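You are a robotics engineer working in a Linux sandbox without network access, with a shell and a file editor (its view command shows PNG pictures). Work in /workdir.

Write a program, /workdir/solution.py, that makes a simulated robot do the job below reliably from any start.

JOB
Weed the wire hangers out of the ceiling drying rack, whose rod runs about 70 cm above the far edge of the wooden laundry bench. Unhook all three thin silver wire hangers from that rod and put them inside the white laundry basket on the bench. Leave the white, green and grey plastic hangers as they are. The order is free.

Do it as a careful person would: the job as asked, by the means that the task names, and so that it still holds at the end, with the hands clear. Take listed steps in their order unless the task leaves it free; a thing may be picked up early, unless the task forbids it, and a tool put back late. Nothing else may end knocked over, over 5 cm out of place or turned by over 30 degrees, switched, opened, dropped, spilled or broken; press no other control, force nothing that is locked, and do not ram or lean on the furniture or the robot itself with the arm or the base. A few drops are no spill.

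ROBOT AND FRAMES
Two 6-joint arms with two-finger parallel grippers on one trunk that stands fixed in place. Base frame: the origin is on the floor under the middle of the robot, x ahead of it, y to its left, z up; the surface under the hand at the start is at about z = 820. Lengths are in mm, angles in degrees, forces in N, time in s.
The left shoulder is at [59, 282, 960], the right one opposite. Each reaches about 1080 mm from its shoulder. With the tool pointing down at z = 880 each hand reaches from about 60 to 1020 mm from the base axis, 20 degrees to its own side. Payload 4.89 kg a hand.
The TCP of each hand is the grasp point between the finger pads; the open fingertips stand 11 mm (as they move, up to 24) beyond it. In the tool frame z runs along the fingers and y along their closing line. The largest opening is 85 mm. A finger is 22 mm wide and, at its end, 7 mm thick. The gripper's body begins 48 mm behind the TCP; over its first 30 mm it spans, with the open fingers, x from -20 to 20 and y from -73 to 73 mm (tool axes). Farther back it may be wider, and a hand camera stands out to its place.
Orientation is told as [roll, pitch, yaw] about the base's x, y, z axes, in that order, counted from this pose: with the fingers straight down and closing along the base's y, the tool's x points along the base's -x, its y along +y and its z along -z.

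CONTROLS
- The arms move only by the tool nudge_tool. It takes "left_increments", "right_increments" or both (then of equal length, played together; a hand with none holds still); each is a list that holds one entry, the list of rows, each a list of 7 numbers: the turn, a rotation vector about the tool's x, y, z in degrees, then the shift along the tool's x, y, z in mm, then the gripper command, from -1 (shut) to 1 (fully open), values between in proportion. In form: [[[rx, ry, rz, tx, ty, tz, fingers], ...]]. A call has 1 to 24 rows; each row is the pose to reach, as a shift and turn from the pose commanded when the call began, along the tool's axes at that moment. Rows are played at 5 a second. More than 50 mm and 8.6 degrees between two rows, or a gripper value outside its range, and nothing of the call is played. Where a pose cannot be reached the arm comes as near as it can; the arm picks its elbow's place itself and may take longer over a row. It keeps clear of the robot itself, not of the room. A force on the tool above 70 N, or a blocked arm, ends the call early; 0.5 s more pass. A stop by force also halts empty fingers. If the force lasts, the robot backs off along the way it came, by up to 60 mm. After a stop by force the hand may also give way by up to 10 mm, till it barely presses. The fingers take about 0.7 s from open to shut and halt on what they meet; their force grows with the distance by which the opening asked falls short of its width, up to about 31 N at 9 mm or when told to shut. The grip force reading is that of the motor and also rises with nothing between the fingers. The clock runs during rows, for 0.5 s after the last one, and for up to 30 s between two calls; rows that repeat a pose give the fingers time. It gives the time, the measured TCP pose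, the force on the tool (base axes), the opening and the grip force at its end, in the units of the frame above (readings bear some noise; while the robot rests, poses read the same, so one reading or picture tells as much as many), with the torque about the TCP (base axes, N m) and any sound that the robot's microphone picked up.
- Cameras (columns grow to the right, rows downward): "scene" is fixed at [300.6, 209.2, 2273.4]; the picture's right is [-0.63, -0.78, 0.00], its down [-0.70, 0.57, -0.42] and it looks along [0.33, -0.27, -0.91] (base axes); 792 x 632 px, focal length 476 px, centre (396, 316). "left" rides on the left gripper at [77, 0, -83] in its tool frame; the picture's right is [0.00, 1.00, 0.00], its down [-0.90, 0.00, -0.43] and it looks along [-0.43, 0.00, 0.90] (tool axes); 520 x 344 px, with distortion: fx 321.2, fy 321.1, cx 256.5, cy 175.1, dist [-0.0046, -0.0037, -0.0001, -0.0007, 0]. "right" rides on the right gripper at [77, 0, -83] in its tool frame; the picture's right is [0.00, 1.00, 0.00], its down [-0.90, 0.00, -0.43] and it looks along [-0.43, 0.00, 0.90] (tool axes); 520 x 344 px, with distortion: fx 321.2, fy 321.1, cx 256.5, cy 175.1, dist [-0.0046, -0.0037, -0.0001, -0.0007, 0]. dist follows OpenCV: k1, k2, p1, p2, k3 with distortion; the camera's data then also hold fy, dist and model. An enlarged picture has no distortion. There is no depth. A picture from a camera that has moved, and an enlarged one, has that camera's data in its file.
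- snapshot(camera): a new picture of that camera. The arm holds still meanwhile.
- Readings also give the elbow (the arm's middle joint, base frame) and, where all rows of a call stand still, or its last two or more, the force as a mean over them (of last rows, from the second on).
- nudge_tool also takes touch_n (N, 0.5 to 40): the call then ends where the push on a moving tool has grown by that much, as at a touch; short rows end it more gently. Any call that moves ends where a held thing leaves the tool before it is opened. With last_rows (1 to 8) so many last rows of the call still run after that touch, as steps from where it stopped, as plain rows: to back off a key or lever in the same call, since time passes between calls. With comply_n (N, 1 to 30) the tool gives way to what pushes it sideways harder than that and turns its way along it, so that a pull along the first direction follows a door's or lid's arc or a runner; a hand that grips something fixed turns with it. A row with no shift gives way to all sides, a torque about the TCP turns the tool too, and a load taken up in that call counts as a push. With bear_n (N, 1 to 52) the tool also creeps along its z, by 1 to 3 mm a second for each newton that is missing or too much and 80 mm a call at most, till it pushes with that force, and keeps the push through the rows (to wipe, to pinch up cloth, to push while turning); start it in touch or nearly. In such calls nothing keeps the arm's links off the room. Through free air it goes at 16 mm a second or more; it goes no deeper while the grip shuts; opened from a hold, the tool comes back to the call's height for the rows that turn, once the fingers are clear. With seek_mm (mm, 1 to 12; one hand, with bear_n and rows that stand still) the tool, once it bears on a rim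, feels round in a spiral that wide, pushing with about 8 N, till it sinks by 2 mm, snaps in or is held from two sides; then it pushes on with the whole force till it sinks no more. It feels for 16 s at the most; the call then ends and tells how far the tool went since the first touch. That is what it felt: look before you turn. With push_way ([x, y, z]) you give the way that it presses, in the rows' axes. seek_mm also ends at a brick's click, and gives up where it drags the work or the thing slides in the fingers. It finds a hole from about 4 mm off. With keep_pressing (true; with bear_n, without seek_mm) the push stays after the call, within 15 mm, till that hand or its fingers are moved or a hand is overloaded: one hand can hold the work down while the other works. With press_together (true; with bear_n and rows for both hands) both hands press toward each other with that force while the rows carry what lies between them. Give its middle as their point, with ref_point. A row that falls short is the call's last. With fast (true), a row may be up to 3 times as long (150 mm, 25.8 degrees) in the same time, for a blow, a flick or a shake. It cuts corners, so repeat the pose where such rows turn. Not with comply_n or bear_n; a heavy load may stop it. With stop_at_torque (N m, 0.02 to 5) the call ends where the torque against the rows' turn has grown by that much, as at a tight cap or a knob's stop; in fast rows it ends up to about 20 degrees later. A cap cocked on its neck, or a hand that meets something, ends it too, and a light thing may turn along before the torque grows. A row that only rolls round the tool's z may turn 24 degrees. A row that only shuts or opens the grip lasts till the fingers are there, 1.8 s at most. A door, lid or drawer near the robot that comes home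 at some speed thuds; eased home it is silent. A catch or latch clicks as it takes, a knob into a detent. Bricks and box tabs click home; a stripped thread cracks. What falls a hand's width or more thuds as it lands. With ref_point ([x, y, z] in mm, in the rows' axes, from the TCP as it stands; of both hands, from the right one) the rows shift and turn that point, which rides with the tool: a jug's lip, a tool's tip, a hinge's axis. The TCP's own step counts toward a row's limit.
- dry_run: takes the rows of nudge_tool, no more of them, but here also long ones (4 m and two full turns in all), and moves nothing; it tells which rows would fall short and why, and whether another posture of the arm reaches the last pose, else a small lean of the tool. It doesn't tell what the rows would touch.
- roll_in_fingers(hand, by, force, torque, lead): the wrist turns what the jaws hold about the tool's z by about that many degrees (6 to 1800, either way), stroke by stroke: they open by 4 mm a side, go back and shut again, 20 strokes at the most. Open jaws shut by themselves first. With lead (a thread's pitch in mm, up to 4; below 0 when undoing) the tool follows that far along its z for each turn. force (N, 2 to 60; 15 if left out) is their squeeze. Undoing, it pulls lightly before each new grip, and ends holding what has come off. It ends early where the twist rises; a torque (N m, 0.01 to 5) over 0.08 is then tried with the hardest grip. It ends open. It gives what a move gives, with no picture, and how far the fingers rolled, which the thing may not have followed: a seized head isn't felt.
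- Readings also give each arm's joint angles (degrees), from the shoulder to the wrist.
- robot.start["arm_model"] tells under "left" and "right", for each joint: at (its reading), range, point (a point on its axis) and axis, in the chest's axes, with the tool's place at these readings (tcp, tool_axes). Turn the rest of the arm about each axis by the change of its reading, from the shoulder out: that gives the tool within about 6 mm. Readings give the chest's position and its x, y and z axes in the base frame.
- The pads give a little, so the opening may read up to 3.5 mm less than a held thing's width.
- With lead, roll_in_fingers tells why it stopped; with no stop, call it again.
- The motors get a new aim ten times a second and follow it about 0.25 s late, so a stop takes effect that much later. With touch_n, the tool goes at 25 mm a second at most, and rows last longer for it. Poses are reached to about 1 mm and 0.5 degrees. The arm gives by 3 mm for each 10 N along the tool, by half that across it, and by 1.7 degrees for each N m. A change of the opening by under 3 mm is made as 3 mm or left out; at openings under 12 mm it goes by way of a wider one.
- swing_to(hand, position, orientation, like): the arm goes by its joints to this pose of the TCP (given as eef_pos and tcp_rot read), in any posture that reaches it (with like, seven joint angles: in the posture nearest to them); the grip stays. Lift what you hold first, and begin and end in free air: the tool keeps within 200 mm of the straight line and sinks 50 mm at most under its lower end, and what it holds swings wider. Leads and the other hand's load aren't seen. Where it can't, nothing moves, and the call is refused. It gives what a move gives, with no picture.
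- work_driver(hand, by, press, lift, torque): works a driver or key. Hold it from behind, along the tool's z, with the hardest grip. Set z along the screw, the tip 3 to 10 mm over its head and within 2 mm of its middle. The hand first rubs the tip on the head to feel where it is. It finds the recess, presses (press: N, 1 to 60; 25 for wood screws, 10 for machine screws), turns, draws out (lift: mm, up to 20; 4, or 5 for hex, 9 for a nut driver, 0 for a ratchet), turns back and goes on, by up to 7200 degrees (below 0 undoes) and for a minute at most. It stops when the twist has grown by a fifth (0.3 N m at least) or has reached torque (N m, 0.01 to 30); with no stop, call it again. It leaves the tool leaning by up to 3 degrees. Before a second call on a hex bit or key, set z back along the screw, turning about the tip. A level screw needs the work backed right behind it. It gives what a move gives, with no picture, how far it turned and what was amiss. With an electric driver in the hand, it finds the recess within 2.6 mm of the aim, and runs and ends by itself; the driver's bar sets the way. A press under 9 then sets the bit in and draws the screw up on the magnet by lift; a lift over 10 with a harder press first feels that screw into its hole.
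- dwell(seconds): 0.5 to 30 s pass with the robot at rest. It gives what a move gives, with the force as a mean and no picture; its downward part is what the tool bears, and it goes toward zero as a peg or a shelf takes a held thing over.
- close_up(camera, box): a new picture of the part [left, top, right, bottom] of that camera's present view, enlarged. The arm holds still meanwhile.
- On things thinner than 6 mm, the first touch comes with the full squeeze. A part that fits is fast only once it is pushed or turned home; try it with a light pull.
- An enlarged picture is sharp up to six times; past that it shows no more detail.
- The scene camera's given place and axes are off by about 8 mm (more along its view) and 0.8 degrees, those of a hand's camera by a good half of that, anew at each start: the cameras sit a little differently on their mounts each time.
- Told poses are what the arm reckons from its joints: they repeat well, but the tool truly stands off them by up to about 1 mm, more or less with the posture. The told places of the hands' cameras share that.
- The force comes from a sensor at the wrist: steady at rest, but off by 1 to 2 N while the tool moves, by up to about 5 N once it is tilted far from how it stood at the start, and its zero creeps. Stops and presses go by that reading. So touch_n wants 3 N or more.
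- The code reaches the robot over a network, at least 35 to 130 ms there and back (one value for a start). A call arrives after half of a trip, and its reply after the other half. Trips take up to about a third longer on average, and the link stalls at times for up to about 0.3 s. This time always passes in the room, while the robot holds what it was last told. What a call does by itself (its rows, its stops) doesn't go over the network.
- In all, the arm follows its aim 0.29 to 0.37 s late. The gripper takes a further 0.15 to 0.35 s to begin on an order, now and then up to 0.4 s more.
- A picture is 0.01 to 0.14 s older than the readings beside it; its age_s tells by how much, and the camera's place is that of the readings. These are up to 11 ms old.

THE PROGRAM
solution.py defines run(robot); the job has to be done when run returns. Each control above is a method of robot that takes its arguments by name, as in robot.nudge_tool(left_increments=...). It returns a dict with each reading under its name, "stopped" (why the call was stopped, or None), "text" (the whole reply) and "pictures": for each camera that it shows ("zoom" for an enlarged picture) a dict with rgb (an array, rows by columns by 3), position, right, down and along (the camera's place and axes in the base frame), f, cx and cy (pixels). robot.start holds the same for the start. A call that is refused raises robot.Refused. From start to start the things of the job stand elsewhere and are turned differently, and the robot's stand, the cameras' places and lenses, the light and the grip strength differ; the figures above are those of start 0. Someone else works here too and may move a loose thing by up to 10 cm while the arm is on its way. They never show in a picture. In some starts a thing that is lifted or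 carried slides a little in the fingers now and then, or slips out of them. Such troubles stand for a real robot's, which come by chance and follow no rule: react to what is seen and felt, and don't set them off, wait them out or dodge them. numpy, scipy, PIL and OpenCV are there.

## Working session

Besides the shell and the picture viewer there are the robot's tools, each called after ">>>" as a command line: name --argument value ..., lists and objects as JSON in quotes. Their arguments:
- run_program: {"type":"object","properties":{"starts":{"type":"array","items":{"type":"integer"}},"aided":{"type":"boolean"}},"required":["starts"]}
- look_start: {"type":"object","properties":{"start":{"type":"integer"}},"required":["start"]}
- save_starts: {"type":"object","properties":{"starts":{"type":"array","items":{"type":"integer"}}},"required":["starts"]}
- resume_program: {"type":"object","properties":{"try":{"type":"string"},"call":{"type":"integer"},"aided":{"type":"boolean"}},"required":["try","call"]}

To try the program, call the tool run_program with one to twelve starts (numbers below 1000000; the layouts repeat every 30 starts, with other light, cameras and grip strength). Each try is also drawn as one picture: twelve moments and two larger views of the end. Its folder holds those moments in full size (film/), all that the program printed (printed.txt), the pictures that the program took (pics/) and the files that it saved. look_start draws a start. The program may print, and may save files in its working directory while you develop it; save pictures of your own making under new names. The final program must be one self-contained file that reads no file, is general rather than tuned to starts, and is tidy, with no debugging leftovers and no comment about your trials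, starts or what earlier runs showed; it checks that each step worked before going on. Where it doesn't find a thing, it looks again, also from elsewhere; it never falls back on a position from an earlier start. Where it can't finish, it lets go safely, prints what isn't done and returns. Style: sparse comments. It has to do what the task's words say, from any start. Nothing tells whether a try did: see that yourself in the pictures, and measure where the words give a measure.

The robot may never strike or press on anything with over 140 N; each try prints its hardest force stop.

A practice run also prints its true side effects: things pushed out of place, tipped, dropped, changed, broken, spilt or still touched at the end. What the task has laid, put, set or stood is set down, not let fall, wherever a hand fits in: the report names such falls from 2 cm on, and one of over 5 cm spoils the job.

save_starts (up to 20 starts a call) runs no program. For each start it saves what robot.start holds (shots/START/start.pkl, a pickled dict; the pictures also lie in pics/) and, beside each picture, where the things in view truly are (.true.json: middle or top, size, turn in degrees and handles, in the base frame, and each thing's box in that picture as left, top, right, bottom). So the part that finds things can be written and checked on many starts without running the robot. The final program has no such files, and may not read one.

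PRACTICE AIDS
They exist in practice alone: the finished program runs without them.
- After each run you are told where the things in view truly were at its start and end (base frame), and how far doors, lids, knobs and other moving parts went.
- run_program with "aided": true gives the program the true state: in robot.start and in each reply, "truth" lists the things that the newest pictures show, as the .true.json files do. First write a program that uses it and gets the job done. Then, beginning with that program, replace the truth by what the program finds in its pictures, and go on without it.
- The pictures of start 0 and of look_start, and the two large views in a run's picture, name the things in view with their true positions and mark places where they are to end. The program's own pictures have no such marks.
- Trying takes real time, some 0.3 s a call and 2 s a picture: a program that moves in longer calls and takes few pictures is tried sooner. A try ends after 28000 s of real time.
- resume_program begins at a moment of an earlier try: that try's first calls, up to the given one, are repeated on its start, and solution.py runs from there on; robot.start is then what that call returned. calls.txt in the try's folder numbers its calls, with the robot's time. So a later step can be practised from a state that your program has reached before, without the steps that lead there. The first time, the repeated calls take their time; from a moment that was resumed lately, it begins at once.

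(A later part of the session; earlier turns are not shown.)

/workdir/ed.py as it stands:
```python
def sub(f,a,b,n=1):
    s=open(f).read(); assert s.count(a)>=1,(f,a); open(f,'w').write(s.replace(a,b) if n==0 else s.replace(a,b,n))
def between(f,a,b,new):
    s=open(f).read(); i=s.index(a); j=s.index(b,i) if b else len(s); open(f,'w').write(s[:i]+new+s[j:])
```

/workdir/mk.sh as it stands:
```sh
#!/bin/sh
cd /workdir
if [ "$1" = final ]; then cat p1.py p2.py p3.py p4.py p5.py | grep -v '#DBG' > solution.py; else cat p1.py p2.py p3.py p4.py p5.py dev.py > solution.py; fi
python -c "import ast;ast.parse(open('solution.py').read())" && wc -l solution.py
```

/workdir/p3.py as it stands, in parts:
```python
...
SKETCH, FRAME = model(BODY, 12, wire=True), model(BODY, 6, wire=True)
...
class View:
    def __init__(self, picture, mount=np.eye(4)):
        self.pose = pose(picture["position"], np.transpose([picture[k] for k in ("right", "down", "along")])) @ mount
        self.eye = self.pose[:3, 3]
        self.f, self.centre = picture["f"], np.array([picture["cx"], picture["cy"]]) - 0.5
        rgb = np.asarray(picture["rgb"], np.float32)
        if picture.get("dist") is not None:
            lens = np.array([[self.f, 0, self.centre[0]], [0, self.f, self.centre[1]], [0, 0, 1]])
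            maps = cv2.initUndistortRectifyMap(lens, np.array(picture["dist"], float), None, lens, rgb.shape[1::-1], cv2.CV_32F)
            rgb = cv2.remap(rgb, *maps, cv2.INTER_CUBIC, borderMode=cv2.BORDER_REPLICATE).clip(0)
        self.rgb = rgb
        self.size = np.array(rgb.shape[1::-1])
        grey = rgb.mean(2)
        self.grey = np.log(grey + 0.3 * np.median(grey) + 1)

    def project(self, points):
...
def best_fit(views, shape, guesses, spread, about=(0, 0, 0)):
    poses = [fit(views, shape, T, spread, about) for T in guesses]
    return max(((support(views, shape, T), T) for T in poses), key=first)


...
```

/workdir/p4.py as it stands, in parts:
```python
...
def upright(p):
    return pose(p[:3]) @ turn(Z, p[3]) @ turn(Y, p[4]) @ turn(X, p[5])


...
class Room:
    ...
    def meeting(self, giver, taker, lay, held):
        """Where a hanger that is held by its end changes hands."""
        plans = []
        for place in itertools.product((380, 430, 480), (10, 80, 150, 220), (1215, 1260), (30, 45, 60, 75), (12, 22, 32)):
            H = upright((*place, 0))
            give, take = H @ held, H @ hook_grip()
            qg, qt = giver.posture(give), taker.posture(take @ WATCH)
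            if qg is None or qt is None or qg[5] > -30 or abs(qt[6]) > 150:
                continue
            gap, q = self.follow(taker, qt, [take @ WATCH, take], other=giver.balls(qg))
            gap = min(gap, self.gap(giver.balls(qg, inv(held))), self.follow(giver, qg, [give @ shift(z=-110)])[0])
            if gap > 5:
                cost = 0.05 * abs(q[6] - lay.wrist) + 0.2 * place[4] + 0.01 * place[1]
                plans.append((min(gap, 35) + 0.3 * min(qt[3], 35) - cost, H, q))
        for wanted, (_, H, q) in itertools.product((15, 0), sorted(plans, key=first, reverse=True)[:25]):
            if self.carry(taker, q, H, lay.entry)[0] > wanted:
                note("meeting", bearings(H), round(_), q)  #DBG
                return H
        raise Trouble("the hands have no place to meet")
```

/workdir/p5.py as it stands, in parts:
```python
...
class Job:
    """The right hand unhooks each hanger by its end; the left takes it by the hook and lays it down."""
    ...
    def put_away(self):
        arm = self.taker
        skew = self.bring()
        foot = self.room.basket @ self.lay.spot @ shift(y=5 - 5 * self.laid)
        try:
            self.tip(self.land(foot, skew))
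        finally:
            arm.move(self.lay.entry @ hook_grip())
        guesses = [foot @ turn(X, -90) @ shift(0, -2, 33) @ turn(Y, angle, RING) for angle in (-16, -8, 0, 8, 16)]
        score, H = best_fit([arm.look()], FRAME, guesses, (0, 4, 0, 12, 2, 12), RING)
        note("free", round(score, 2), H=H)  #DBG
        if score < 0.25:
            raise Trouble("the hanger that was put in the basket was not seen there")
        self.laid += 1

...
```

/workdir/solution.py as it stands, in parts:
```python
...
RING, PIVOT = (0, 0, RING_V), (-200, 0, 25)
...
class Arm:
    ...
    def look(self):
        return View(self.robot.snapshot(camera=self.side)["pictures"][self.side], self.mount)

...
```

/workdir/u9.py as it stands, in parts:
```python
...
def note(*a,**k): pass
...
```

```bash
cd /workdir && python - <<'E'
from ed import *
between('p3.py','''        rgb = np.asarray(picture["rgb"], np.float32)''','''        self.grey = np.log''','''        rgb = np.asarray(picture["rgb"], np.float32)
        size = rgb.shape[1::-1]
        if picture.get("dist") is not None:
            lens = np.array([[self.f, 0, self.centre[0]], [0, self.f, self.centre[1]], [0, 0, 1]])
            maps = cv2.initUndistortRectifyMap(lens, np.array(picture["dist"], float), None, lens, size, cv2.CV_32F)
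            rgb = cv2.remap(rgb, *maps, cv2.INTER_CUBIC, borderMode=cv2.BORDER_REPLICATE).clip(0)
        self.rgb = rgb  #DBG
        self.size = np.array(size)
        grey = rgb.mean(2)
''')
sub('p4.py','''        for place in itertools.product((380, 430, 480), (10, 80, 150, 220), (1215, 1260), (30, 45, 60, 75), (12, 22, 32)):
            H = upright((*place, 0))
''','''        places = itertools.product((380, 430, 480), (10, 80, 150, 220), (1215, 1260), (30, 45, 60, 75), (12, 22, 32))
        for x, y, z, yaw, pitch in places:
            H = upright((x, y, z, yaw, pitch, 0))
''')
sub('p4.py',"0.2 * place[4] + 0.01 * place[1]","0.2 * pitch + 0.01 * y")
sub('p5.py','''        score, H = best_fit([arm.look()], FRAME, guesses, (0, 4, 0, 12, 2, 12), RING)
        note("free", round(score, 2), H=H)  #DBG''','''        score = best_fit([arm.look()], FRAME, guesses, (0, 4, 0, 12, 2, 12), RING)[0]
        note("free", round(score, 2))  #DBG''')
E
./mk.sh; cat >> solution.py <<'E'
# fault injection: the first hanger leaves the right hand, the second the left hand
_ho, _bring, N = Job.hand_over, Job.bring, [0, 0]
def ho(s):
    N[0] += 1
    if N[0] == 1:
        s.robot.nudge_tool(right_increments=[[[0,0,0,0,0,0,0.0]]*6]); s.robot.nudge_tool(right_increments=[[[0,0,0,0,0,0,-1]]*2])
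    _ho(s)
def br(s):
    N[1] += 1
    if N[1] == 1:
        s.robot.nudge_tool(left_increments=[[[0,0,0,0,0,0,1]]*6])
    return _bring(s)
Job.hand_over, Job.bring = ho, br
E
```

```text
1019 solution.py
```

>>> run_program --starts '[3,14]' --aided true

```text
start 3: the program ran to its end; ended at 426 s after 217 calls; force stops 0; side effects: none; picture: runs/031_start3/film.png
truly, at the start (base frame, mm): wire hanger middle [940.0, -297.0, 1409.0], turned 4.0 degrees; laundry basket middle [380.0, -149.0, 955.0], turned -90.0 degrees; wire hanger middle [940.0, -210.0, 1409.0], turned 163.0 degrees; wire hanger middle [940.0, -141.0, 1409.0], turned -17.0 degrees; peg jaw middle [615.0, -391.0, 825.0], turned to -0.0 degrees (shut 0.0, open 16.0); clothes peg middle [609.0, -397.0, 825.0], turned -15.0 degrees; plastic hanger middle [940.0, 289.0, 1410.0], turned -175.0 degrees; clothes peg middle [692.0, -350.0, 825.0], turned -70.0 degrees
truly, at the end (base frame, mm): wire hanger middle [721.0, -354.0, 1043.0], turned 1.0 degrees; laundry basket middle [380.0, -150.0, 955.0], turned -90.0 degrees; wire hanger middle [360.0, -156.0, 826.0], turned 76.0 degrees; wire hanger middle [399.0, -157.0, 830.0], turned -85.0 degrees; plastic hanger middle [940.0, -21.0, 1410.0], turned -16.0 degrees; plastic hanger middle [940.0, 0.0, 1410.0], turned -15.0 degrees; plastic hanger middle [940.0, 21.0, 1405.0], turned 167.0 degrees; plastic hanger middle [940.0, 43.0, 1410.0], turned -12.0 degrees; plastic hanger middle [940.0, 102.0, 1410.0], turned -1.0 degrees
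truly, parts that move: peg jaw turns from 0 (shut) to 16 (open) degrees: -0 at the start, -0 to -0 on the way, -0 at the end; right rack extension slides from -190 (shut) to 120 (open) mm: 0 at the start, 0 to 0 on the way, 0 at the end; sock clip turns from 0 (shut) to 30 (open) degrees: -0 at the start, -0 to -0 on the way, -0 at the end; sock clip turns from 0 (shut) to 30 (open) degrees: -0 at the start, -0 to -0 on the way, -0 at the end; sock clip turns from 0 (shut) to 30 (open) degrees: -0 at the start, -0 to -0 on the way, -0 at the end; drying rack slides from 0 (shut) to 850 (open) mm: -0 at the start, -0 to -0 on the way, -0 at the end; peg jaw turns from 0 (shut) to 16 (open) degrees: -0 at the start, -0 to -0 on the way, -0 at the end; peg jaw turns from 0 (shut) to 16 (open) degrees: -0 at the start, -0 to -0 on the way, -0 at the end
Setback: the hanger in the right hand was not seen.
Setback: a hanger has slipped in the left hand.
Setback: no wire hanger was found on the rod.
Setback: no wire hanger was found on the rod.
Setback: no wire hanger was found on the rod.
Setback: no wire hanger was found on the rod.
Setback: no wire hanger was found on the rod.
Setback: no wire hanger was found on the rod.
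Not done: 2 of the 3 wire hangers could not be laid in the basket.

start 14: the program ran to its end; ended at 455 s after 226 calls; force stops 0; side effects: none; picture: runs/031_start14/film.png
truly, at the start (base frame, mm): wire hanger middle [940.0, -397.0, 1409.0], turned 4.0 degrees; laundry basket middle [380.0, -201.0, 955.0], turned -90.0 degrees; wire hanger middle [940.0, -311.0, 1409.0], turned 163.0 degrees; wire hanger middle [940.0, -241.0, 1409.0], turned -17.0 degrees; plastic hanger middle [592.0, 415.0, 823.0], turned -90.0 degrees; plastic hanger middle [940.0, 289.0, 1410.0], turned 3.0 degrees; sponge middle [300.0, 300.0, 836.0]
truly, at the end (base frame, mm): wire hanger middle [705.0, -365.0, 822.0], turned -56.0 degrees; laundry basket middle [380.0, -201.0, 955.0], turned -90.0 degrees; wire hanger middle [311.0, 168.0, 822.0], turned -154.0 degrees; wire hanger middle [356.0, -194.0, 826.0], turned 95.0 degrees; plastic hanger middle [940.0, -79.0, 1405.0], turned 167.0 degrees; plastic hanger middle [940.0, -57.0, 1410.0], turned -13.0 degrees; plastic hanger middle [940.0, -100.0, 1410.0], turned -15.0 degrees; plastic hanger middle [940.0, -122.0, 1410.0], turned -17.0 degrees; plastic hanger middle [940.0, 2.0, 1410.0], turned -2.0 degrees; plastic hanger middle [940.0, 189.0, 1410.0], turned -176.0 degrees
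truly, parts that move: right rack extension slides from -190 (shut) to 120 (open) mm: 0 at the start, 0 to 0 on the way, 0 at the end; sock clip turns from 0 (shut) to 30 (open) degrees: -0 at the start, -0 to -0 on the way, -0 at the end; drying rack slides from 0 (shut) to 850 (open) mm: -0 at the start, -0 to -0 on the way, -0 at the end; peg jaw turns from 0 (shut) to 16 (open) degrees: -0 at the start, -0 to -0 on the way, -0 at the end; peg jaw turns from 0 (shut) to 16 (open) degrees: -0 at the start, -0 to -0 on the way, -0 at the end; peg jaw turns from 0 (shut) to 16 (open) degrees: -0 at the start, -0 to -0 on the way, -0 at the end
Setback: the hanger in the right hand was not seen.
Setback: a hanger has slipped in the left hand.
Setback: no wire hanger was found on the rod.
Setback: no wire hanger was found on the rod.
Setback: no wire hanger was found on the rod.
Setback: no wire hanger was found on the rod.
Setback: no wire hanger was found on the rod.
Setback: no wire hanger was found on the rod.
Not done: 2 of the 3 wire hangers could not be laid in the basket.
```

```bash
cd /workdir && ./mk.sh final && grep -c -E 'DBG|note\(|truth|open\(' solution.py; cp solution.py old/v5/final.py; cp p?.py old/v5/
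```

```text
954 solution.py
0
```

>>> run_program --starts '[132,133,134,135,136,137,138,139,140,141,142,143]'

```text
start 132: the program ran to its end; ended at 307 s after 137 calls; force stops 0; side effects: none; picture: runs/032_start132/film.png
truly, at the start (base frame, mm): wire hanger middle [940.0, -197.0, 1409.0], turned 4.0 degrees; laundry basket middle [374.0, 107.0, 955.0], turned -91.0 degrees; wire hanger middle [940.0, -110.0, 1409.0], turned 163.0 degrees; wire hanger middle [940.0, -41.0, 1409.0], turned -17.0 degrees; clothes peg middle [609.0, -227.0, 825.0], turned -15.0 degrees; peg jaw middle [615.0, -221.0, 825.0], turned to -0.0 degrees (shut 0.0, open 16.0)
truly, at the end (base frame, mm): wire hanger middle [398.0, 109.0, 826.0], turned -91.0 degrees; laundry basket middle [374.0, 107.0, 955.0], turned -91.0 degrees; wire hanger middle [394.0, 107.0, 830.0], turned 90.0 degrees; wire hanger middle [385.0, 109.0, 834.0], turned -91.0 degrees
truly, parts that move: peg jaw turns from 0 (shut) to 16 (open) degrees: -0 at the start, -0 to -0 on the way, -0 at the end; right rack extension slides from -190 (shut) to 120 (open) mm: 0 at the start, 0 to 0 on the way, 0 at the end; peg jaw turns from 0 (shut) to 16 (open) degrees: -0 at the start, -0 to -0 on the way, -0 at the end; peg jaw turns from 0 (shut) to 16 (open) degrees: -0 at the start, -0 to -0 on the way, -0 at the end; peg jaw turns from 0 (shut) to 16 (open) degrees: -0 at the start, -0 to -0 on the way, -0 at the end; peg jaw turns from 0 (shut) to 16 (open) degrees: -0 at the start, -0 to -0 on the way, -0 at the end; peg jaw turns from 0 (shut) to 16 (open) degrees: -0 at the start, -0 to -0 on the way, -0 at the end; drying rack slides from 0 (shut) to 850 (open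) mm: -0 at the start, -0 to -0 on the way, -0 at the end
Done: all 3 wire hangers lie in the basket.

start 133: the program ran to its end; ended at 370 s after 149 calls; force stops 0; side effects: none; picture: runs/032_start133/film.png
truly, at the start (base frame, mm): wire hanger middle [940.0, -297.0, 1409.0], turned 4.0 degrees; laundry basket middle [380.0, -176.0, 955.0], turned -90.0 degrees; wire hanger middle [940.0, -210.0, 1409.0], turned 163.0 degrees; wire hanger middle [940.0, -141.0, 1409.0], turned -17.0 degrees; plastic hanger middle [940.0, 289.0, 1410.0], turned -175.0 degrees
truly, at the end (base frame, mm): wire hanger middle [356.0, -174.0, 826.0], turned 89.0 degrees; laundry basket middle [380.0, -176.0, 955.0], turned -90.0 degrees; wire hanger middle [361.0, -176.0, 830.0], turned -91.0 degrees; wire hanger middle [370.0, -175.0, 834.0], turned 89.0 degrees
truly, parts that move: right rack extension slides from -190 (shut) to 120 (open) mm: 0 at the start, 0 to 0 on the way, 0 at the end; sock clip turns from 0 (shut) to 30 (open) degrees: -0 at the start, -0 to -0 on the way, -0 at the end; sock clip turns from 0 (shut) to 30 (open) degrees: -0 at the start, -0 to -0 on the way, -0 at the end; peg jaw turns from 0 (shut) to 16 (open) degrees: -0 at the start, -0 to -0 on the way, -0 at the end; peg jaw turns from 0 (shut) to 16 (open) degrees: -0 at the start, -0 to -0 on the way, -0 at the end; peg jaw turns from 0 (shut) to 16 (open) degrees: -0 at the start, -0 to -0 on the way, -0 at the end; peg jaw turns from 0 (shut) to 16 (open) degrees: -0 at the start, -0 to -0 on the way, -0 at the end; peg jaw turns from 0 (shut) to 16 (open) degrees: -0 at the start, -0 to -0 on the way, -0 at the end
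Done: all 3 wire hangers lie in the basket.

start 134: the program ran to its end; ended at 351 s after 144 calls; force stops 0; side effects: none; picture: runs/032_start134/film.png
truly, at the start (base frame, mm): wire hanger middle [940.0, -397.0, 1409.0], turned 4.0 degrees; laundry basket middle [380.0, -201.0, 955.0], turned -90.0 degrees; wire hanger middle [940.0, -311.0, 1409.0], turned 163.0 degrees; wire hanger middle [940.0, -241.0, 1409.0], turned -17.0 degrees; plastic hanger middle [592.0, 415.0, 823.0], turned -90.0 degrees; plastic hanger middle [940.0, 289.0, 1410.0], turned 3.0 degrees; sponge middle [300.0, 300.0, 836.0]
truly, at the end (base frame, mm): wire hanger middle [352.0, -201.0, 826.0], turned 87.0 degrees; laundry basket middle [380.0, -201.0, 955.0], turned -90.0 degrees; wire hanger middle [353.0, -212.0, 830.0], turned -93.0 degrees; wire hanger middle [369.0, -205.0, 834.0], turned 89.0 degrees
truly, parts that move: right rack extension slides from -190 (shut) to 120 (open) mm: 0 at the start, 0 to 0 on the way, 0 at the end; sock clip turns from 0 (shut) to 30 (open) degrees: -0 at the start, -0 to -0 on the way, -0 at the end; sock clip turns from 0 (shut) to 30 (open) degrees: -0 at the start, -0 to -0 on the way, -0 at the end; sock clip turns from 0 (shut) to 30 (open) degrees: -0 at the start, -0 to -0 on the way, -0 at the end; peg jaw turns from 0 (shut) to 16 (open) degrees: -0 at the start, -0 to -0 on the way, -0 at the end; peg jaw turns from 0 (shut) to 16 (open) degrees: -0 at the start, -0 to -0 on the way, -0 at the end; peg jaw turns from 0 (shut) to 16 (open) degrees: -0 at the start, -0 to -0 on the way, -0 at the end; peg jaw turns from 0 (shut) to 16 (open) degrees: -0 at the start, -0 to -0 on the way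, -0 at the end
Done: all 3 wire hangers lie in the basket.

start 135: the program ran to its end; ended at 314 s after 138 calls; force stops 0; side effects: none; picture: runs/032_start135/film.png
truly, at the start (base frame, mm): wire hanger middle [940.0, -297.0, 1409.0], turned 4.0 degrees; laundry basket middle [336.0, -110.0, 955.0], turned 92.0 degrees; wire hanger middle [940.0, -210.0, 1409.0], turned 163.0 degrees; wire hanger middle [940.0, -141.0, 1409.0], turned -17.0 degrees; plastic hanger middle [940.0, 289.0, 1410.0], turned -175.0 degrees
truly, at the end (base frame, mm): wire hanger middle [356.0, -122.0, 826.0], turned -81.0 degrees; laundry basket middle [336.0, -110.0, 955.0], turned 92.0 degrees; wire hanger middle [356.0, -112.0, 830.0], turned 93.0 degrees; wire hanger middle [347.0, -116.0, 834.0], turned -86.0 degrees
truly, parts that move: right rack extension slides from -190 (shut) to 120 (open) mm: 0 at the start, 0 to 0 on the way, 0 at the end; peg jaw turns from 0 (shut) to 16 (open) degrees: -0 at the start, -0 to -0 on the way, -0 at the end; peg jaw turns from 0 (shut) to 16 (open) degrees: -0 at the start, -0 to -0 on the way, -0 at the end; peg jaw turns from 0 (shut) to 16 (open) degrees: -0 at the start, -0 to -0 on the way, -0 at the end; peg jaw turns from 0 (shut) to 16 (open) degrees: -0 at the start, -0 to -0 on the way, -0 at the end; peg jaw turns from 0 (shut) to 16 (open) degrees: -0 at the start, -0 to -0 on the way, -0 at the end; peg jaw turns from 0 (shut) to 16 (open) degrees: -0 at the start, -0 to -0 on the way, -0 at the end; drying rack slides from 0 (shut) to 850 (open) mm: -0 at the start, -0 to -0 on the way, -0 at the end
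Done: all 3 wire hangers lie in the basket.

start 136: the program ran to its end; ended at 365 s after 150 calls; force stops 0; side effects: none; picture: runs/032_start136/film.png
truly, at the start (base frame, mm): wire hanger middle [940.0, -397.0, 1409.0], turned 4.0 degrees; laundry basket middle [380.0, -195.0, 955.0], turned -90.0 degrees; wire hanger middle [940.0, -311.0, 1409.0], turned 163.0 degrees; wire hanger middle [940.0, -241.0, 1409.0], turned -17.0 degrees; plastic hanger middle [592.0, 415.0, 823.0], turned -90.0 degrees; plastic hanger middle [940.0, 289.0, 1410.0], turned 3.0 degrees; sponge middle [300.0, 300.0, 836.0]
truly, at the end (base frame, mm): wire hanger middle [358.0, -201.0, 826.0], turned 90.0 degrees; laundry basket middle [380.0, -196.0, 955.0], turned -90.0 degrees; wire hanger middle [361.0, -209.0, 830.0], turned -98.0 degrees; wire hanger middle [373.0, -207.0, 834.0], turned 80.0 degrees
truly, parts that move: right rack extension slides from -190 (shut) to 120 (open) mm: 0 at the start, 0 to 0 on the way, 0 at the end; peg jaw turns from 0 (shut) to 16 (open) degrees: -0 at the start, -0 to -0 on the way, -0 at the end; peg jaw turns from 0 (shut) to 16 (open) degrees: -0 at the start, -0 to -0 on the way, -0 at the end; peg jaw turns from 0 (shut) to 16 (open) degrees: -0 at the start, -0 to -0 on the way, -0 at the end; peg jaw turns from 0 (shut) to 16 (open) degrees: -0 at the start, -0 to -0 on the way, -0 at the end; peg jaw turns from 0 (shut) to 16 (open) degrees: -0 at the start, -0 to -0 on the way, -0 at the end; peg jaw turns from 0 (shut) to 16 (open) degrees: -0 at the start, -0 to -0 on the way, -0 at the end; drying rack slides from 0 (shut) to 850 (open) mm: -0 at the start, -0 to -0 on the way, -0 at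 the end
Done: all 3 wire hangers lie in the basket.

start 137: the program ran to its end; ended at 500 s after 254 calls; force stops 0; side effects: none; picture: runs/032_start137/film.png
truly, at the start (base frame, mm): wire hanger middle [940.0, -197.0, 1409.0], turned 4.0 degrees; laundry basket middle [407.0, -154.0, 955.0], turned -92.0 degrees; wire hanger middle [940.0, -110.0, 1409.0], turned 163.0 degrees; wire hanger middle [940.0, -41.0, 1409.0], turned -17.0 degrees; peg jaw middle [652.0, -392.0, 825.0], turned to -0.0 degrees (shut 0.0, open 16.0); clothes peg middle [646.0, -398.0, 825.0], turned -15.0 degrees
truly, at the end (base frame, mm): wire hanger middle [368.0, -166.0, 826.0], turned -65.0 degrees; laundry basket middle [403.0, -154.0, 955.0], turned -92.0 degrees; wire hanger middle [423.0, -153.0, 830.0], turned 104.0 degrees; wire hanger middle [424.0, -165.0, 834.0], turned -80.0 degrees; plastic hanger middle [940.0, 79.0, 1410.0], turned -16.0 degrees; plastic hanger middle [940.0, 100.0, 1410.0], turned -14.0 degrees; plastic hanger middle [940.0, 121.0, 1405.0], turned 167.0 degrees; plastic hanger middle [940.0, 143.0, 1410.0], turned -12.0 degrees; plastic hanger middle [940.0, 202.0, 1410.0], turned -1.0 degrees
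truly, parts that move: peg jaw turns from 0 (shut) to 16 (open) degrees: -0 at the start, -0 to -0 on the way, -0 at the end; right rack extension slides from -190 (shut) to 120 (open) mm: 0 at the start, 0 to 0 on the way, 0 at the end; sock clip turns from 0 (shut) to 30 (open) degrees: -0 at the start, -0 to -0 on the way, -0 at the end; sock clip turns from 0 (shut) to 30 (open) degrees: -0 at the start, -0 to -0 on the way, -0 at the end; sock clip turns from 0 (shut) to 30 (open) degrees: -0 at the start, -0 to -0 on the way, -0 at the end; peg jaw turns from 0 (shut) to 16 (open) degrees: -0 at the start, -0 to -0 on the way, -0 at the end; peg jaw turns from 0 (shut) to 16 (open) degrees: -0 at the start, -0 to -0 on the way, -0 at the end; peg jaw turns from 0 (shut) to 16 (open) degrees: -0 at the start, -0 to -0 on the way, -0 at the end
Setback: the left arm was stopped on its way.
Setback: no wire hanger was found on the rod.
Setback: no wire hanger was found on the rod.
Setback: no wire hanger was found on the rod.
Setback: no wire hanger was found on the rod.
Setback: no wire hanger was found on the rod.
Setback: no wire hanger was found on the rod.
Setback: no wire hanger was found on the rod.
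Not done: 1 of the 3 wire hangers could not be laid in the basket.

start 138: the program ran to its end; ended at 360 s after 144 calls; force stops 0; side effects: none; picture: runs/032_start138/film.png
truly, at the start (base frame, mm): wire hanger middle [940.0, -197.0, 1409.0], turned 4.0 degrees; laundry basket middle [352.0, -234.0, 955.0], turned 88.0 degrees; wire hanger middle [940.0, -110.0, 1409.0], turned 163.0 degrees; wire hanger middle [940.0, -41.0, 1409.0], turned -17.0 degrees
truly, at the end (base frame, mm): wire hanger middle [330.0, -228.0, 826.0], turned 89.0 degrees; laundry basket middle [352.0, -234.0, 955.0], turned 88.0 degrees; wire hanger middle [337.0, -228.0, 830.0], turned -90.0 degrees; wire hanger middle [341.0, -231.0, 834.0], turned 88.0 degrees
truly, parts that move: right rack extension slides from -190 (shut) to 120 (open) mm: 0 at the start, 0 to 0 on the way, 0 at the end; peg jaw turns from 0 (shut) to 16 (open) degrees: -0 at the start, -0 to -0 on the way, -0 at the end; peg jaw turns from 0 (shut) to 16 (open) degrees: -0 at the start, -0 to -0 on the way, -0 at the end; peg jaw turns from 0 (shut) to 16 (open) degrees: -0 at the start, -0 to -0 on the way, -0 at the end; peg jaw turns from 0 (shut) to 16 (open) degrees: -0 at the start, -0 to -0 on the way, -0 at the end; peg jaw turns from 0 (shut) to 16 (open) degrees: -0 at the start, -0 to -0 on the way, -0 at the end; drying rack slides from 0 (shut) to 850 (open) mm: -0 at the start, -0 to -0 on the way, -0 at the end
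Done: all 3 wire hangers lie in the basket.

start 139: the program ran to its end; ended at 376 s after 150 calls; force stops 0; side effects: none; picture: runs/032_start139/film.png
truly, at the start (base frame, mm): wire hanger middle [940.0, -297.0, 1409.0], turned 4.0 degrees; laundry basket middle [342.0, -250.0, 955.0], turned -90.0 degrees; wire hanger middle [940.0, -210.0, 1409.0], turned 163.0 degrees; wire hanger middle [940.0, -141.0, 1409.0], turned -17.0 degrees; plastic hanger middle [940.0, 289.0, 1410.0], turned -175.0 degrees
truly, at the end (base frame, mm): wire hanger middle [320.0, -284.0, 826.0], turned 60.0 degrees; laundry basket middle [352.0, -279.0, 955.0], turned -94.0 degrees; wire hanger middle [335.0, -280.0, 830.0], turned -95.0 degrees; wire hanger middle [341.0, -281.0, 834.0], turned 85.0 degrees
truly, parts that move: right rack extension slides from -190 (shut) to 120 (open) mm: 0 at the start, 0 to 0 on the way, 0 at the end; peg jaw turns from 0 (shut) to 16 (open) degrees: -0 at the start, -0 to -0 on the way, -0 at the end; peg jaw turns from 0 (shut) to 16 (open) degrees: -0 at the start, -0 to -0 on the way, -0 at the end; peg jaw turns from 0 (shut) to 16 (open) degrees: -0 at the start, -0 to -0 on the way, -0 at the end; peg jaw turns from 0 (shut) to 16 (open) degrees: -0 at the start, -0 to -0 on the way, -0 at the end; peg jaw turns from 0 (shut) to 16 (open) degrees: -0 at the start, -0 to -0 on the way, -0 at the end; peg jaw turns from 0 (shut) to 16 (open) degrees: -0 at the start, -0 to -0 on the way, -0 at the end; drying rack slides from 0 (shut) to 850 (open) mm: -0 at the start, -0 to -0 on the way, -0 at the end
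Done: all 3 wire hangers lie in the basket.

start 140: the program ran to its end; ended at 361 s after 148 calls; force stops 0; side effects: none; picture: runs/032_start140/film.png
truly, at the start (base frame, mm): wire hanger middle [940.0, -397.0, 1409.0], turned 4.0 degrees; laundry basket middle [380.0, -205.0, 955.0], turned -90.0 degrees; wire hanger middle [940.0, -310.0, 1409.0], turned 163.0 degrees; wire hanger middle [940.0, -241.0, 1409.0], turned -17.0 degrees; plastic hanger middle [592.0, 415.0, 823.0], turned -90.0 degrees; plastic hanger middle [940.0, 289.0, 1410.0], turned 3.0 degrees; sponge middle [300.0, 300.0, 836.0]
truly, at the end (base frame, mm): wire hanger middle [355.0, -203.0, 826.0], turned 89.0 degrees; laundry basket middle [380.0, -205.0, 955.0], turned -90.0 degrees; wire hanger middle [360.0, -207.0, 830.0], turned -93.0 degrees; wire hanger middle [371.0, -208.0, 834.0], turned 89.0 degrees
truly, parts that move: right rack extension slides from -190 (shut) to 120 (open) mm: 0 at the start, 0 to 0 on the way, 0 at the end; peg jaw turns from 0 (shut) to 16 (open) degrees: -0 at the start, -0 to -0 on the way, -0 at the end; peg jaw turns from 0 (shut) to 16 (open) degrees: -0 at the start, -0 to -0 on the way, -0 at the end; peg jaw turns from 0 (shut) to 16 (open) degrees: -0 at the start, -0 to -0 on the way, -0 at the end; peg jaw turns from 0 (shut) to 16 (open) degrees: -0 at the start, -0 to -0 on the way, -0 at the end; peg jaw turns from 0 (shut) to 16 (open) degrees: -0 at the start, -0 to -0 on the way, -0 at the end; peg jaw turns from 0 (shut) to 16 (open) degrees: -0 at the start, -0 to -0 on the way, -0 at the end; drying rack slides from 0 (shut) to 850 (open) mm: -0 at the start, -0 to -0 on the way, -0 at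 the end
Done: all 3 wire hangers lie in the basket.

start 141: the program ran to its end; ended at 311 s after 136 calls; force stops 0; side effects: none; picture: runs/032_start141/film.png
truly, at the start (base frame, mm): wire hanger middle [940.0, -297.0, 1409.0], turned 4.0 degrees; laundry basket middle [380.0, -145.0, 955.0], turned -90.0 degrees; wire hanger middle [940.0, -210.0, 1409.0], turned 163.0 degrees; wire hanger middle [940.0, -141.0, 1409.0], turned -17.0 degrees; plastic hanger middle [940.0, 289.0, 1410.0], turned -175.0 degrees
truly, at the end (base frame, mm): wire hanger middle [404.0, -150.0, 826.0], turned -86.0 degrees; laundry basket middle [380.0, -145.0, 955.0], turned -90.0 degrees; wire hanger middle [398.0, -148.0, 830.0], turned 93.0 degrees; wire hanger middle [390.0, -150.0, 834.0], turned -86.0 degrees
truly, parts that move: right rack extension slides from -190 (shut) to 120 (open) mm: 0 at the start, 0 to 0 on the way, 0 at the end; peg jaw turns from 0 (shut) to 16 (open) degrees: -0 at the start, -0 to -0 on the way, -0 at the end; peg jaw turns from 0 (shut) to 16 (open) degrees: -0 at the start, -0 to -0 on the way, -0 at the end; peg jaw turns from 0 (shut) to 16 (open) degrees: -0 at the start, -0 to -0 on the way, -0 at the end; peg jaw turns from 0 (shut) to 16 (open) degrees: -0 at the start, -0 to -0 on the way, -0 at the end; peg jaw turns from 0 (shut) to 16 (open) degrees: -0 at the start, -0 to -0 on the way, -0 at the end; peg jaw turns from 0 (shut) to 16 (open) degrees: -0 at the start, -0 to -0 on the way, -0 at the end; peg jaw turns from 0 (shut) to 16 (open) degrees: -0 at the start, -0 to -0 on the way, -0 at the end
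Done: all 3 wire hangers lie in the basket.

start 142: the program ran to its end; ended at 325 s after 144 calls; force stops 0; side effects: none; picture: runs/032_start142/film.png
truly, at the start (base frame, mm): wire hanger middle [940.0, -297.0, 1409.0], turned 4.0 degrees; laundry basket middle [380.0, -122.0, 955.0], turned -90.0 degrees; wire hanger middle [940.0, -210.0, 1409.0], turned 163.0 degrees; wire hanger middle [940.0, -141.0, 1409.0], turned -17.0 degrees; peg jaw middle [615.0, -364.0, 825.0], turned to -0.0 degrees (shut 0.0, open 16.0); clothes peg middle [609.0, -370.0, 825.0], turned -15.0 degrees; clothes peg middle [692.0, -323.0, 825.0], turned -70.0 degrees; plastic hanger middle [940.0, 289.0, 1410.0], turned -175.0 degrees; peg jaw middle [700.0, -325.0, 825.0], turned to -0.0 degrees (shut 0.0, open 16.0)
truly, at the end (base frame, mm): wire hanger middle [402.0, -132.0, 826.0], turned -84.0 degrees; laundry basket middle [380.0, -122.0, 955.0], turned -90.0 degrees; wire hanger middle [395.0, -128.0, 830.0], turned 94.0 degrees; wire hanger middle [390.0, -126.0, 834.0], turned -87.0 degrees
truly, parts that move: peg jaw turns from 0 (shut) to 16 (open) degrees: -0 at the start, -0 to -0 on the way, -0 at the end; peg jaw turns from 0 (shut) to 16 (open) degrees: -0 at the start, -0 to -0 on the way, -0 at the end; right rack extension slides from -190 (shut) to 120 (open) mm: 0 at the start, 0 to 0 on the way, 0 at the end; peg jaw turns from 0 (shut) to 16 (open) degrees: -0 at the start, -0 to -0 on the way, -0 at the end; peg jaw turns from 0 (shut) to 16 (open) degrees: -0 at the start, -0 to -0 on the way, -0 at the end; peg jaw turns from 0 (shut) to 16 (open) degrees: -0 at the start, -0 to -0 on the way, -0 at the end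; peg jaw turns from 0 (shut) to 16 (open) degrees: -0 at the start, -0 to -0 on the way, -0 at the end; peg jaw turns from 0 (shut) to 16 (open) degrees: -0 at the start, -0 to -0 on the way, -0 at the end
Done: all 3 wire hangers lie in the basket.

start 143: the program ran to its end; ended at 308 s after 135 calls; force stops 0; side effects: none; picture: runs/032_start143/film.png
truly, at the start (base frame, mm): wire hanger middle [940.0, -247.0, 1409.0], turned 4.0 degrees; laundry basket middle [362.0, -127.0, 955.0], turned 90.0 degrees; wire hanger middle [940.0, -160.0, 1409.0], turned 163.0 degrees; wire hanger middle [940.0, -91.0, 1409.0], turned -17.0 degrees; clothes peg middle [639.0, -401.0, 825.0], turned -70.0 degrees; peg jaw middle [647.0, -403.0, 825.0], turned to -0.0 degrees (shut 0.0, open 16.0)
truly, at the end (base frame, mm): wire hanger middle [387.0, -132.0, 826.0], turned -88.0 degrees; laundry basket middle [362.0, -127.0, 955.0], turned 90.0 degrees; wire hanger middle [384.0, -125.0, 830.0], turned 92.0 degrees; wire hanger middle [371.0, -135.0, 834.0], turned -84.0 degrees
truly, parts that move: peg jaw turns from 0 (shut) to 16 (open) degrees: -0 at the start, -0 to -0 on the way, -0 at the end; right rack extension slides from -190 (shut) to 120 (open) mm: 0 at the start, 0 to 0 on the way, 0 at the end; peg jaw turns from 0 (shut) to 16 (open) degrees: -0 at the start, -0 to -0 on the way, -0 at the end; peg jaw turns from 0 (shut) to 16 (open) degrees: -0 at the start, -0 to -0 on the way, -0 at the end; peg jaw turns from 0 (shut) to 16 (open) degrees: -0 at the start, -0 to -0 on the way, -0 at the end; peg jaw turns from 0 (shut) to 16 (open) degrees: -0 at the start, -0 to -0 on the way, -0 at the end; peg jaw turns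 from 0 (shut) to 16 (open) degrees: -0 at the start, -0 to -0 on the way, -0 at the end; peg jaw turns from 0 (shut) to 16 (open) degrees: -0 at the start, -0 to -0 on the way, -0 at the end
Done: all 3 wire hangers lie in the basket.
```

```bash
cd /workdir && ./mk.sh; sed -n '38,58p' runs/032_start137/calls.txt | tr '\n' ';'; ls runs/032_start137/pics | head -60 | tr '\n' ' '; ls runs/032_start139/pics | grep png | head -30 | tr '\n' ' '
```

```text
1019 solution.py
38 86.8 s nudge_tool;39 86.8 s snapshot;40 92.6 s nudge_tool;41 93.5 s nudge_tool;42 93.5 s snapshot;43 97.6 s nudge_tool;44 100.1 s nudge_tool;45 101.5 s dwell;46 102.8 s dwell;47 105.7 s nudge_tool;48 109.0 s nudge_tool;49 109.1 s snapshot;50 110.8 s nudge_tool;51 110.9 s snapshot;52 112.6 s nudge_tool;53 112.7 s snapshot;54 117.5 s nudge_tool;55 117.6 s snapshot;56 119.1 s nudge_tool;57 119.2 s snapshot;58 120.8 s nudge_tool;000_left.json 000_left.png 000_right.json 000_right.png 000_scene.json 000_scene.png 002_right.json 002_right.png 005_left.json 005_left.png 006_scene.json 006_scene.png 013_right.json 013_right.png 016_right.json 016_right.png 018_right.json 018_right.png 022_right.json 022_right.png 036_left.json 036_left.png 039_left.json 039_left.png 041_left.json 041_left.png 043_left.json 043_left.png 051_left.json 051_left.png 055_left.json 055_left.png 065_right.json 065_right.png 067_right.json 067_right.png 069_right.json 069_right.png 072_right.json 072_right.png 074_right.json 074_right.png 076_right.json 076_right.png 080_right.json 080_right.png 092_left.json 092_left.png 094_left.json 094_left.png 096_left.json 096_left.png 098_left.json 098_left.png 105_left.json 105_left.png 109_left.json 109_left.png 113_left.json 113_left.png 000_left.png 000_right.png 000_scene.png 002_right.png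 005_left.png 006_scene.png 013_right.png 016_right.png 018_right.png 022_right.png 037_left.png 039_left.png 041_left.png 044_left.png 052_left.png 058_left.png 062_left.png 073_left.png 078_right.png 080_right.png 083_right.png 087_right.png 098_left.png 100_left.png 102_left.png 104_left.png 111_left.png 116_left.png 119_left.png 122_left.png 
```

>>> run_program --starts '[137,139]' --aided true

```text
start 137: the program ran to its end; ended at 332 s after 157 calls; force stops 0; side effects: none; picture: runs/033_start137/film.png
truly, at the start (base frame, mm): wire hanger middle [940.0, -197.0, 1409.0], turned 4.0 degrees; laundry basket middle [407.0, -154.0, 955.0], turned -92.0 degrees; wire hanger middle [940.0, -110.0, 1409.0], turned 163.0 degrees; wire hanger middle [940.0, -41.0, 1409.0], turned -17.0 degrees; peg jaw middle [652.0, -392.0, 825.0], turned to -0.0 degrees (shut 0.0, open 16.0); clothes peg middle [646.0, -398.0, 825.0], turned -15.0 degrees
truly, at the end (base frame, mm): wire hanger middle [432.0, -188.0, 826.0], turned -79.0 degrees; laundry basket middle [408.0, -178.0, 955.0], turned -88.0 degrees; wire hanger middle [419.0, -192.0, 830.0], turned 98.0 degrees; wire hanger middle [419.0, -171.0, 834.0], turned -81.0 degrees
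truly, parts that move: peg jaw turns from 0 (shut) to 16 (open) degrees: -0 at the start, -0 to -0 on the way, -0 at the end; right rack extension slides from -190 (shut) to 120 (open) mm: 0 at the start, 0 to 0 on the way, 0 at the end; sock clip turns from 0 (shut) to 30 (open) degrees: -0 at the start, -0 to -0 on the way, -0 at the end; sock clip turns from 0 (shut) to 30 (open) degrees: -0 at the start, -0 to -0 on the way, -0 at the end; sock clip turns from 0 (shut) to 30 (open) degrees: -0 at the start, -0 to -0 on the way, -0 at the end; peg jaw turns from 0 (shut) to 16 (open) degrees: -0 at the start, -0 to -0 on the way, -0 at the end; peg jaw turns from 0 (shut) to 16 (open) degrees: -0 at the start, -0 to -0 on the way, -0 at the end; peg jaw turns from 0 (shut) to 16 (open) degrees: -0 at the start, -0 to -0 on the way, -0 at the end
Done: all 3 wire hangers lie in the basket.

start 139: the program ran to its end; ended at 356 s after 154 calls; force stops 0; side effects: none; picture: runs/033_start139/film.png
truly, at the start (base frame, mm): wire hanger middle [940.0, -297.0, 1409.0], turned 4.0 degrees; laundry basket middle [342.0, -250.0, 955.0], turned -90.0 degrees; wire hanger middle [940.0, -210.0, 1409.0], turned 163.0 degrees; wire hanger middle [940.0, -141.0, 1409.0], turned -17.0 degrees; plastic hanger middle [940.0, 289.0, 1410.0], turned -175.0 degrees
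truly, at the end (base frame, mm): wire hanger middle [320.0, -246.0, 826.0], turned 94.0 degrees; laundry basket middle [342.0, -250.0, 955.0], turned -90.0 degrees; wire hanger middle [315.0, -274.0, 830.0], turned -70.0 degrees; wire hanger middle [331.0, -253.0, 834.0], turned 89.0 degrees
truly, parts that move: right rack extension slides from -190 (shut) to 120 (open) mm: 0 at the start, 0 to 0 on the way, 0 at the end; peg jaw turns from 0 (shut) to 16 (open) degrees: -0 at the start, -0 to -0 on the way, -0 at the end; peg jaw turns from 0 (shut) to 16 (open) degrees: -0 at the start, -0 to -0 on the way, -0 at the end; peg jaw turns from 0 (shut) to 16 (open) degrees: -0 at the start, -0 to -0 on the way, -0 at the end; peg jaw turns from 0 (shut) to 16 (open) degrees: -0 at the start, -0 to -0 on the way, -0 at the end; peg jaw turns from 0 (shut) to 16 (open) degrees: -0 at the start, -0 to -0 on the way, -0 at the end; drying rack slides from 0 (shut) to 850 (open) mm: -0 at the start, -0 to -0 on the way, -0 at the end; peg jaw turns from 0 (shut) to 16 (open) degrees: -0 at the start, -0 to -0 on the way, -0 at the end
Done: all 3 wire hangers lie in the basket.
```

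```bash
cd /workdir && for s in 137 139; do echo == $s; sed -n '1,34p' runs/033_start$s/log.txt | cut -c1-190; done
```

```text
== 137
  5    5.3 basket search [53. 26. 26. 27. 26. 30.] err [0.7 2.7] -0.3
 14   28.6 rod [1136. 1498.] [(-6, 0.2), (-384, 0.1), (160, 0.16), (-73, 0.1), (-126, 0.16), (144, 0.18), (-40, 0.14), (31, 0.16)]
 14   28.6 rod [ 938. 1498.] [(-107, 0.5), (-38, 0.46), (-194, 0.52), (29, 0.18), (-73, 0.18), (-102, 0.15), (-65, 0.19), (134, 0.24)]
 14   28.6 neck 1.76 err [-1.6 -2.7  1.2] -0.4 0 [1299.0, 1519.0]
 14   28.6 neck -2.02 err [ 2.9 -2.2  1.2] -0.7 0 [1299.0, 1519.0]
 14   28.6 neck 2.37 err [ 2.1 -3.1  2. ] -0.8 0 [1299.0, 1519.0]
 14   28.6 lay [ 1. -0.] [ 46.7  13.6   0.  -22.   82.   -7.    0.   28.2]
 14   28.6 meeting [ 480.  150. 1215.   45.   12.   -0.] 36 [  3.3   0.3   0.   57.6  64.   69.3 141.3]
 14   28.6 swivel 73.83184411321571 0
 17   46.6 pre 0.55 err [-1.6 -3.9  1.2] -0.6 0 [1299.0, 1519.0]
 21   52.4 grip 4.0 err [-0.4 -2.   1.2] 0.4 0 [1298.0, 1520.0]
 24   66.6 retreat [22, 22, 22, 22, 22]
 25   69.4 route gap right 6.5562796380236055 -8.571137500751092
 30   75.6 meet 0.52 103 [  0.7   4.9  -0.4  -3.7  -0.1 -17.5] err [ 0.5 -0.2  3.3] 0.4 16 [1116.0, 1445.0]
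 34   79.7 near err [ 0.5 -0.2  3.3] 0.4 16 [1116.0, 1445.0]
 40   90.6 hold 53.2 0.55 [-0.2 -1.1  0.  -0.2  1.  -0.1] err [-1.3 -0.8  3.6] 0.6 16 [1115.0, 1446.0]
 40   90.6 carry 67 25
 43   97.4 hold 53.2 0.58 [-0.3 -0.2  0.3 -0.   1.3 -0.5] err [ 0.9 -1.1  3.5] 0.2 22 [1108.0, 1472.0]
 43   97.4 basket check [40. 36. 20. 16.] err [-0.4 -0.4] -0.0
 43   97.4 landing [(14, 0, 82), (14, 0, 82)]
 45  106.5 short left stopped in row 18 (left hand): the force on the tool changed b 18 0 [0.6, -0.9, -2.3]
 45  106.5 down 0 rise 8
 46  106.5 hold 52.8 0.51 [2.2 4.5 0.7 0.4 0.7 0.4] err [ 1.4 -1.4  1.1] 0.7 7 [820.0, 1064.0]
 46  106.5 landing [(16, -4, 74), (15, -2, 78), (14, 0, 82)]
 48  112.0 short left stopped in row 12 (left hand): the force on the tool changed b 27 0 [0.6, -0.7, -2.3]
 49  114.5 down 0 rise 2
 50  114.5 hold 52.8 0.5 [ 1.9  2.6  2.9 -1.3  1.3  1.2] err [ 2.5 -1.   1.6] -0.3 7 [822.0, 1052.0]
 50  114.5 landing [(17, 4, 82), (19, 2, 82), (14, 0, 82)]
 52  116.7 hold 53.2 0.5 [ 0.2 -0.3  3.8 -0.7  1.3  2.3] err [ 3.9 -0.6  1.9] 0.3 8 [821.0, 1055.0]
 52  116.7 squared 0.3
 55  126.3 flat 28 53.2 [(81, [823.0, 862.0]), (0, [1299.0, 1519.0]), (0, [1299.0, 1519.0])]
 59  132.5 free 0.53
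 66  142.7 rod [ 939.1 1501.5] [(-107, 0.51), (-37, 0.47), (-66, 0.18), (-18, 0.17), (-3, 0.2), (18, 0.16), (-45, 0.16), (-77, 0.24)]
 66  142.7 neck -1.98 err [ 1.5 -2.6  1.5] -0.6 0 [1299.0, 1519.0]
== 139
  5    5.4 basket search [56. 28. 27. 33. 27. 33.] err [0.3 0.7] -0.1
 14   28.6 rod [1139. 1502.] [(109, 0.16), (-234, 0.21), (-124, 0.15), (-243, 0.13), (-301, 0.18), (-125, 0.16), (-145, 0.17), (159, 0.17)]
 14   28.6 rod [1097. 1494.] [(-337, 0.24), (-418, 0.09), (276, 0.08), (-85, 0.19), (40, 0.23), (145, 0.19), (114, 0.19), (-20, 0.18)]
 14   28.6 rod [ 932. 1502.] [(-144, 0.57), (-300, 0.54), (-213, 0.53), (-180, 0.23), (-333, 0.23), (-139, 0.17), (-42, 0.22), (-176, 0.23)]
 14   28.6 neck 1.73 err [ 0.1  3.  -1.4] -0.1 0 [1299.0, 1519.0]
 14   28.6 neck 0.86 err [ 0.7  2.8 -1.8] 0.4 0 [1299.0, 1519.0]
 14   28.6 neck -1.45 err [ 0.3  3.3 -1.7] 0.0 0 [1299.0, 1519.0]
 14   28.6 lay [-1. -0.] [  46.7   18.1    0.    22.    82.   -14.     0.  -128.9]
 14   28.6 meeting [ 430.   80. 1215.   45.   12.   -0.] 28 [ 13.6  -2.1   0.   61.1  68.8  70.7 152.2]
 14   28.6 swivel 14.3746654773159 -21
 17   49.9 pre 0.64 err [ 0.7  3.1 -2.2] 0.2 0 [1299.0, 1519.0]
 21   58.7 grip 3.9 err [-0.1  5.3 -2.2] 1.2 1 [1299.0, 1519.0]
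 24   73.0 retreat [22, 22, 22, 22, 22]
 25   75.8 route gap right 3.8783254914500276 -8.485807619787465
 30   82.6 meet 0.51 81 [ 0.4  1.8  0.1 -2.   2.1 -3.3] err [0.5 0.7 0.3] -0.1 13 [1139.0, 1446.0]
 34   86.9 near err [1.2 0.6 0. ] -0.3 13 [1139.0, 1446.0]
 40   98.2 hold 53.1 0.59 [ 0.4 -0.5 -0.   0.3 -0.6  1.2] err [ 0.3  0.7 -2.1] -0.1 13 [1137.0, 1447.0]
 40   98.2 carry 48 60
 44  113.5 hold 52.8 0.55 [ 0.1  6.1  1.7  0.1 -0.   1.1] err [ 2.9  1.2 -4.1] -0.1 26 [1093.0, 1478.0]
 44  113.5 basket check [33. 11. 29. 11.] err [-1.4  0.4] -0.3
 44  113.5 landing [(29, -6, 82), (29, -4, 82), (29, -2, 82), (29, 0, 82)]
 46  122.6 short left stopped in row 21 (left hand): the force on the tool changed b 12 0 [0.3, 0.0, 0.4]
 46  122.6 down -6 rise 2
 47  122.6 hold 52.5 0.6 [-0.   6.8  1.6  0.6 -0.2  0.4] err [ 1.4  1.7 -3.4] 0.2 8 [823.0, 1041.0]
 47  122.6 landing [(23, 4, 82), (28, 2, 82), (29, 0, 82)]
 49  125.2 hold 53.1 0.66 [-1.1 -1.5  1.8 -0.4  2.  -0. ] err [-0.2 -0.   0.6] -0.2 9 [821.0, 1052.0]
 49  125.2 squared 1.5
 52  134.9 flat 28 53.1 [(82, [823.0, 859.0]), (0, [1299.0, 1519.0]), (0, [1299.0, 1519.0])]
 56  141.1 free 0.59
 64  155.2 rod [ 939.3 1504.6] [(-144, 0.57), (-214, 0.55), (-150, 0.17), (-171, 0.16), (-81, 0.22), (-233, 0.24), (-115, 0.19), (-217, 0.15)]
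 64  155.2 neck 1.92 err [-1.   2.5 -1.3] -0.1 0 [1299.0, 1519.0]
 64  155.2 neck -1.39 err [-1.2  3.2 -1.5] -0.1 0 [1299.0, 1519.0]
 64  155.2 lay [-1. -0.] [  46.7   18.     0.    22.    82.   -14.     0.  -128.7]
 64  155.2 meeting [ 430.   80. 1215.   45.   12.   -0.] 28 [ 13.6  -2.1   0.   61.1  68.8  70.7 152.2]
```

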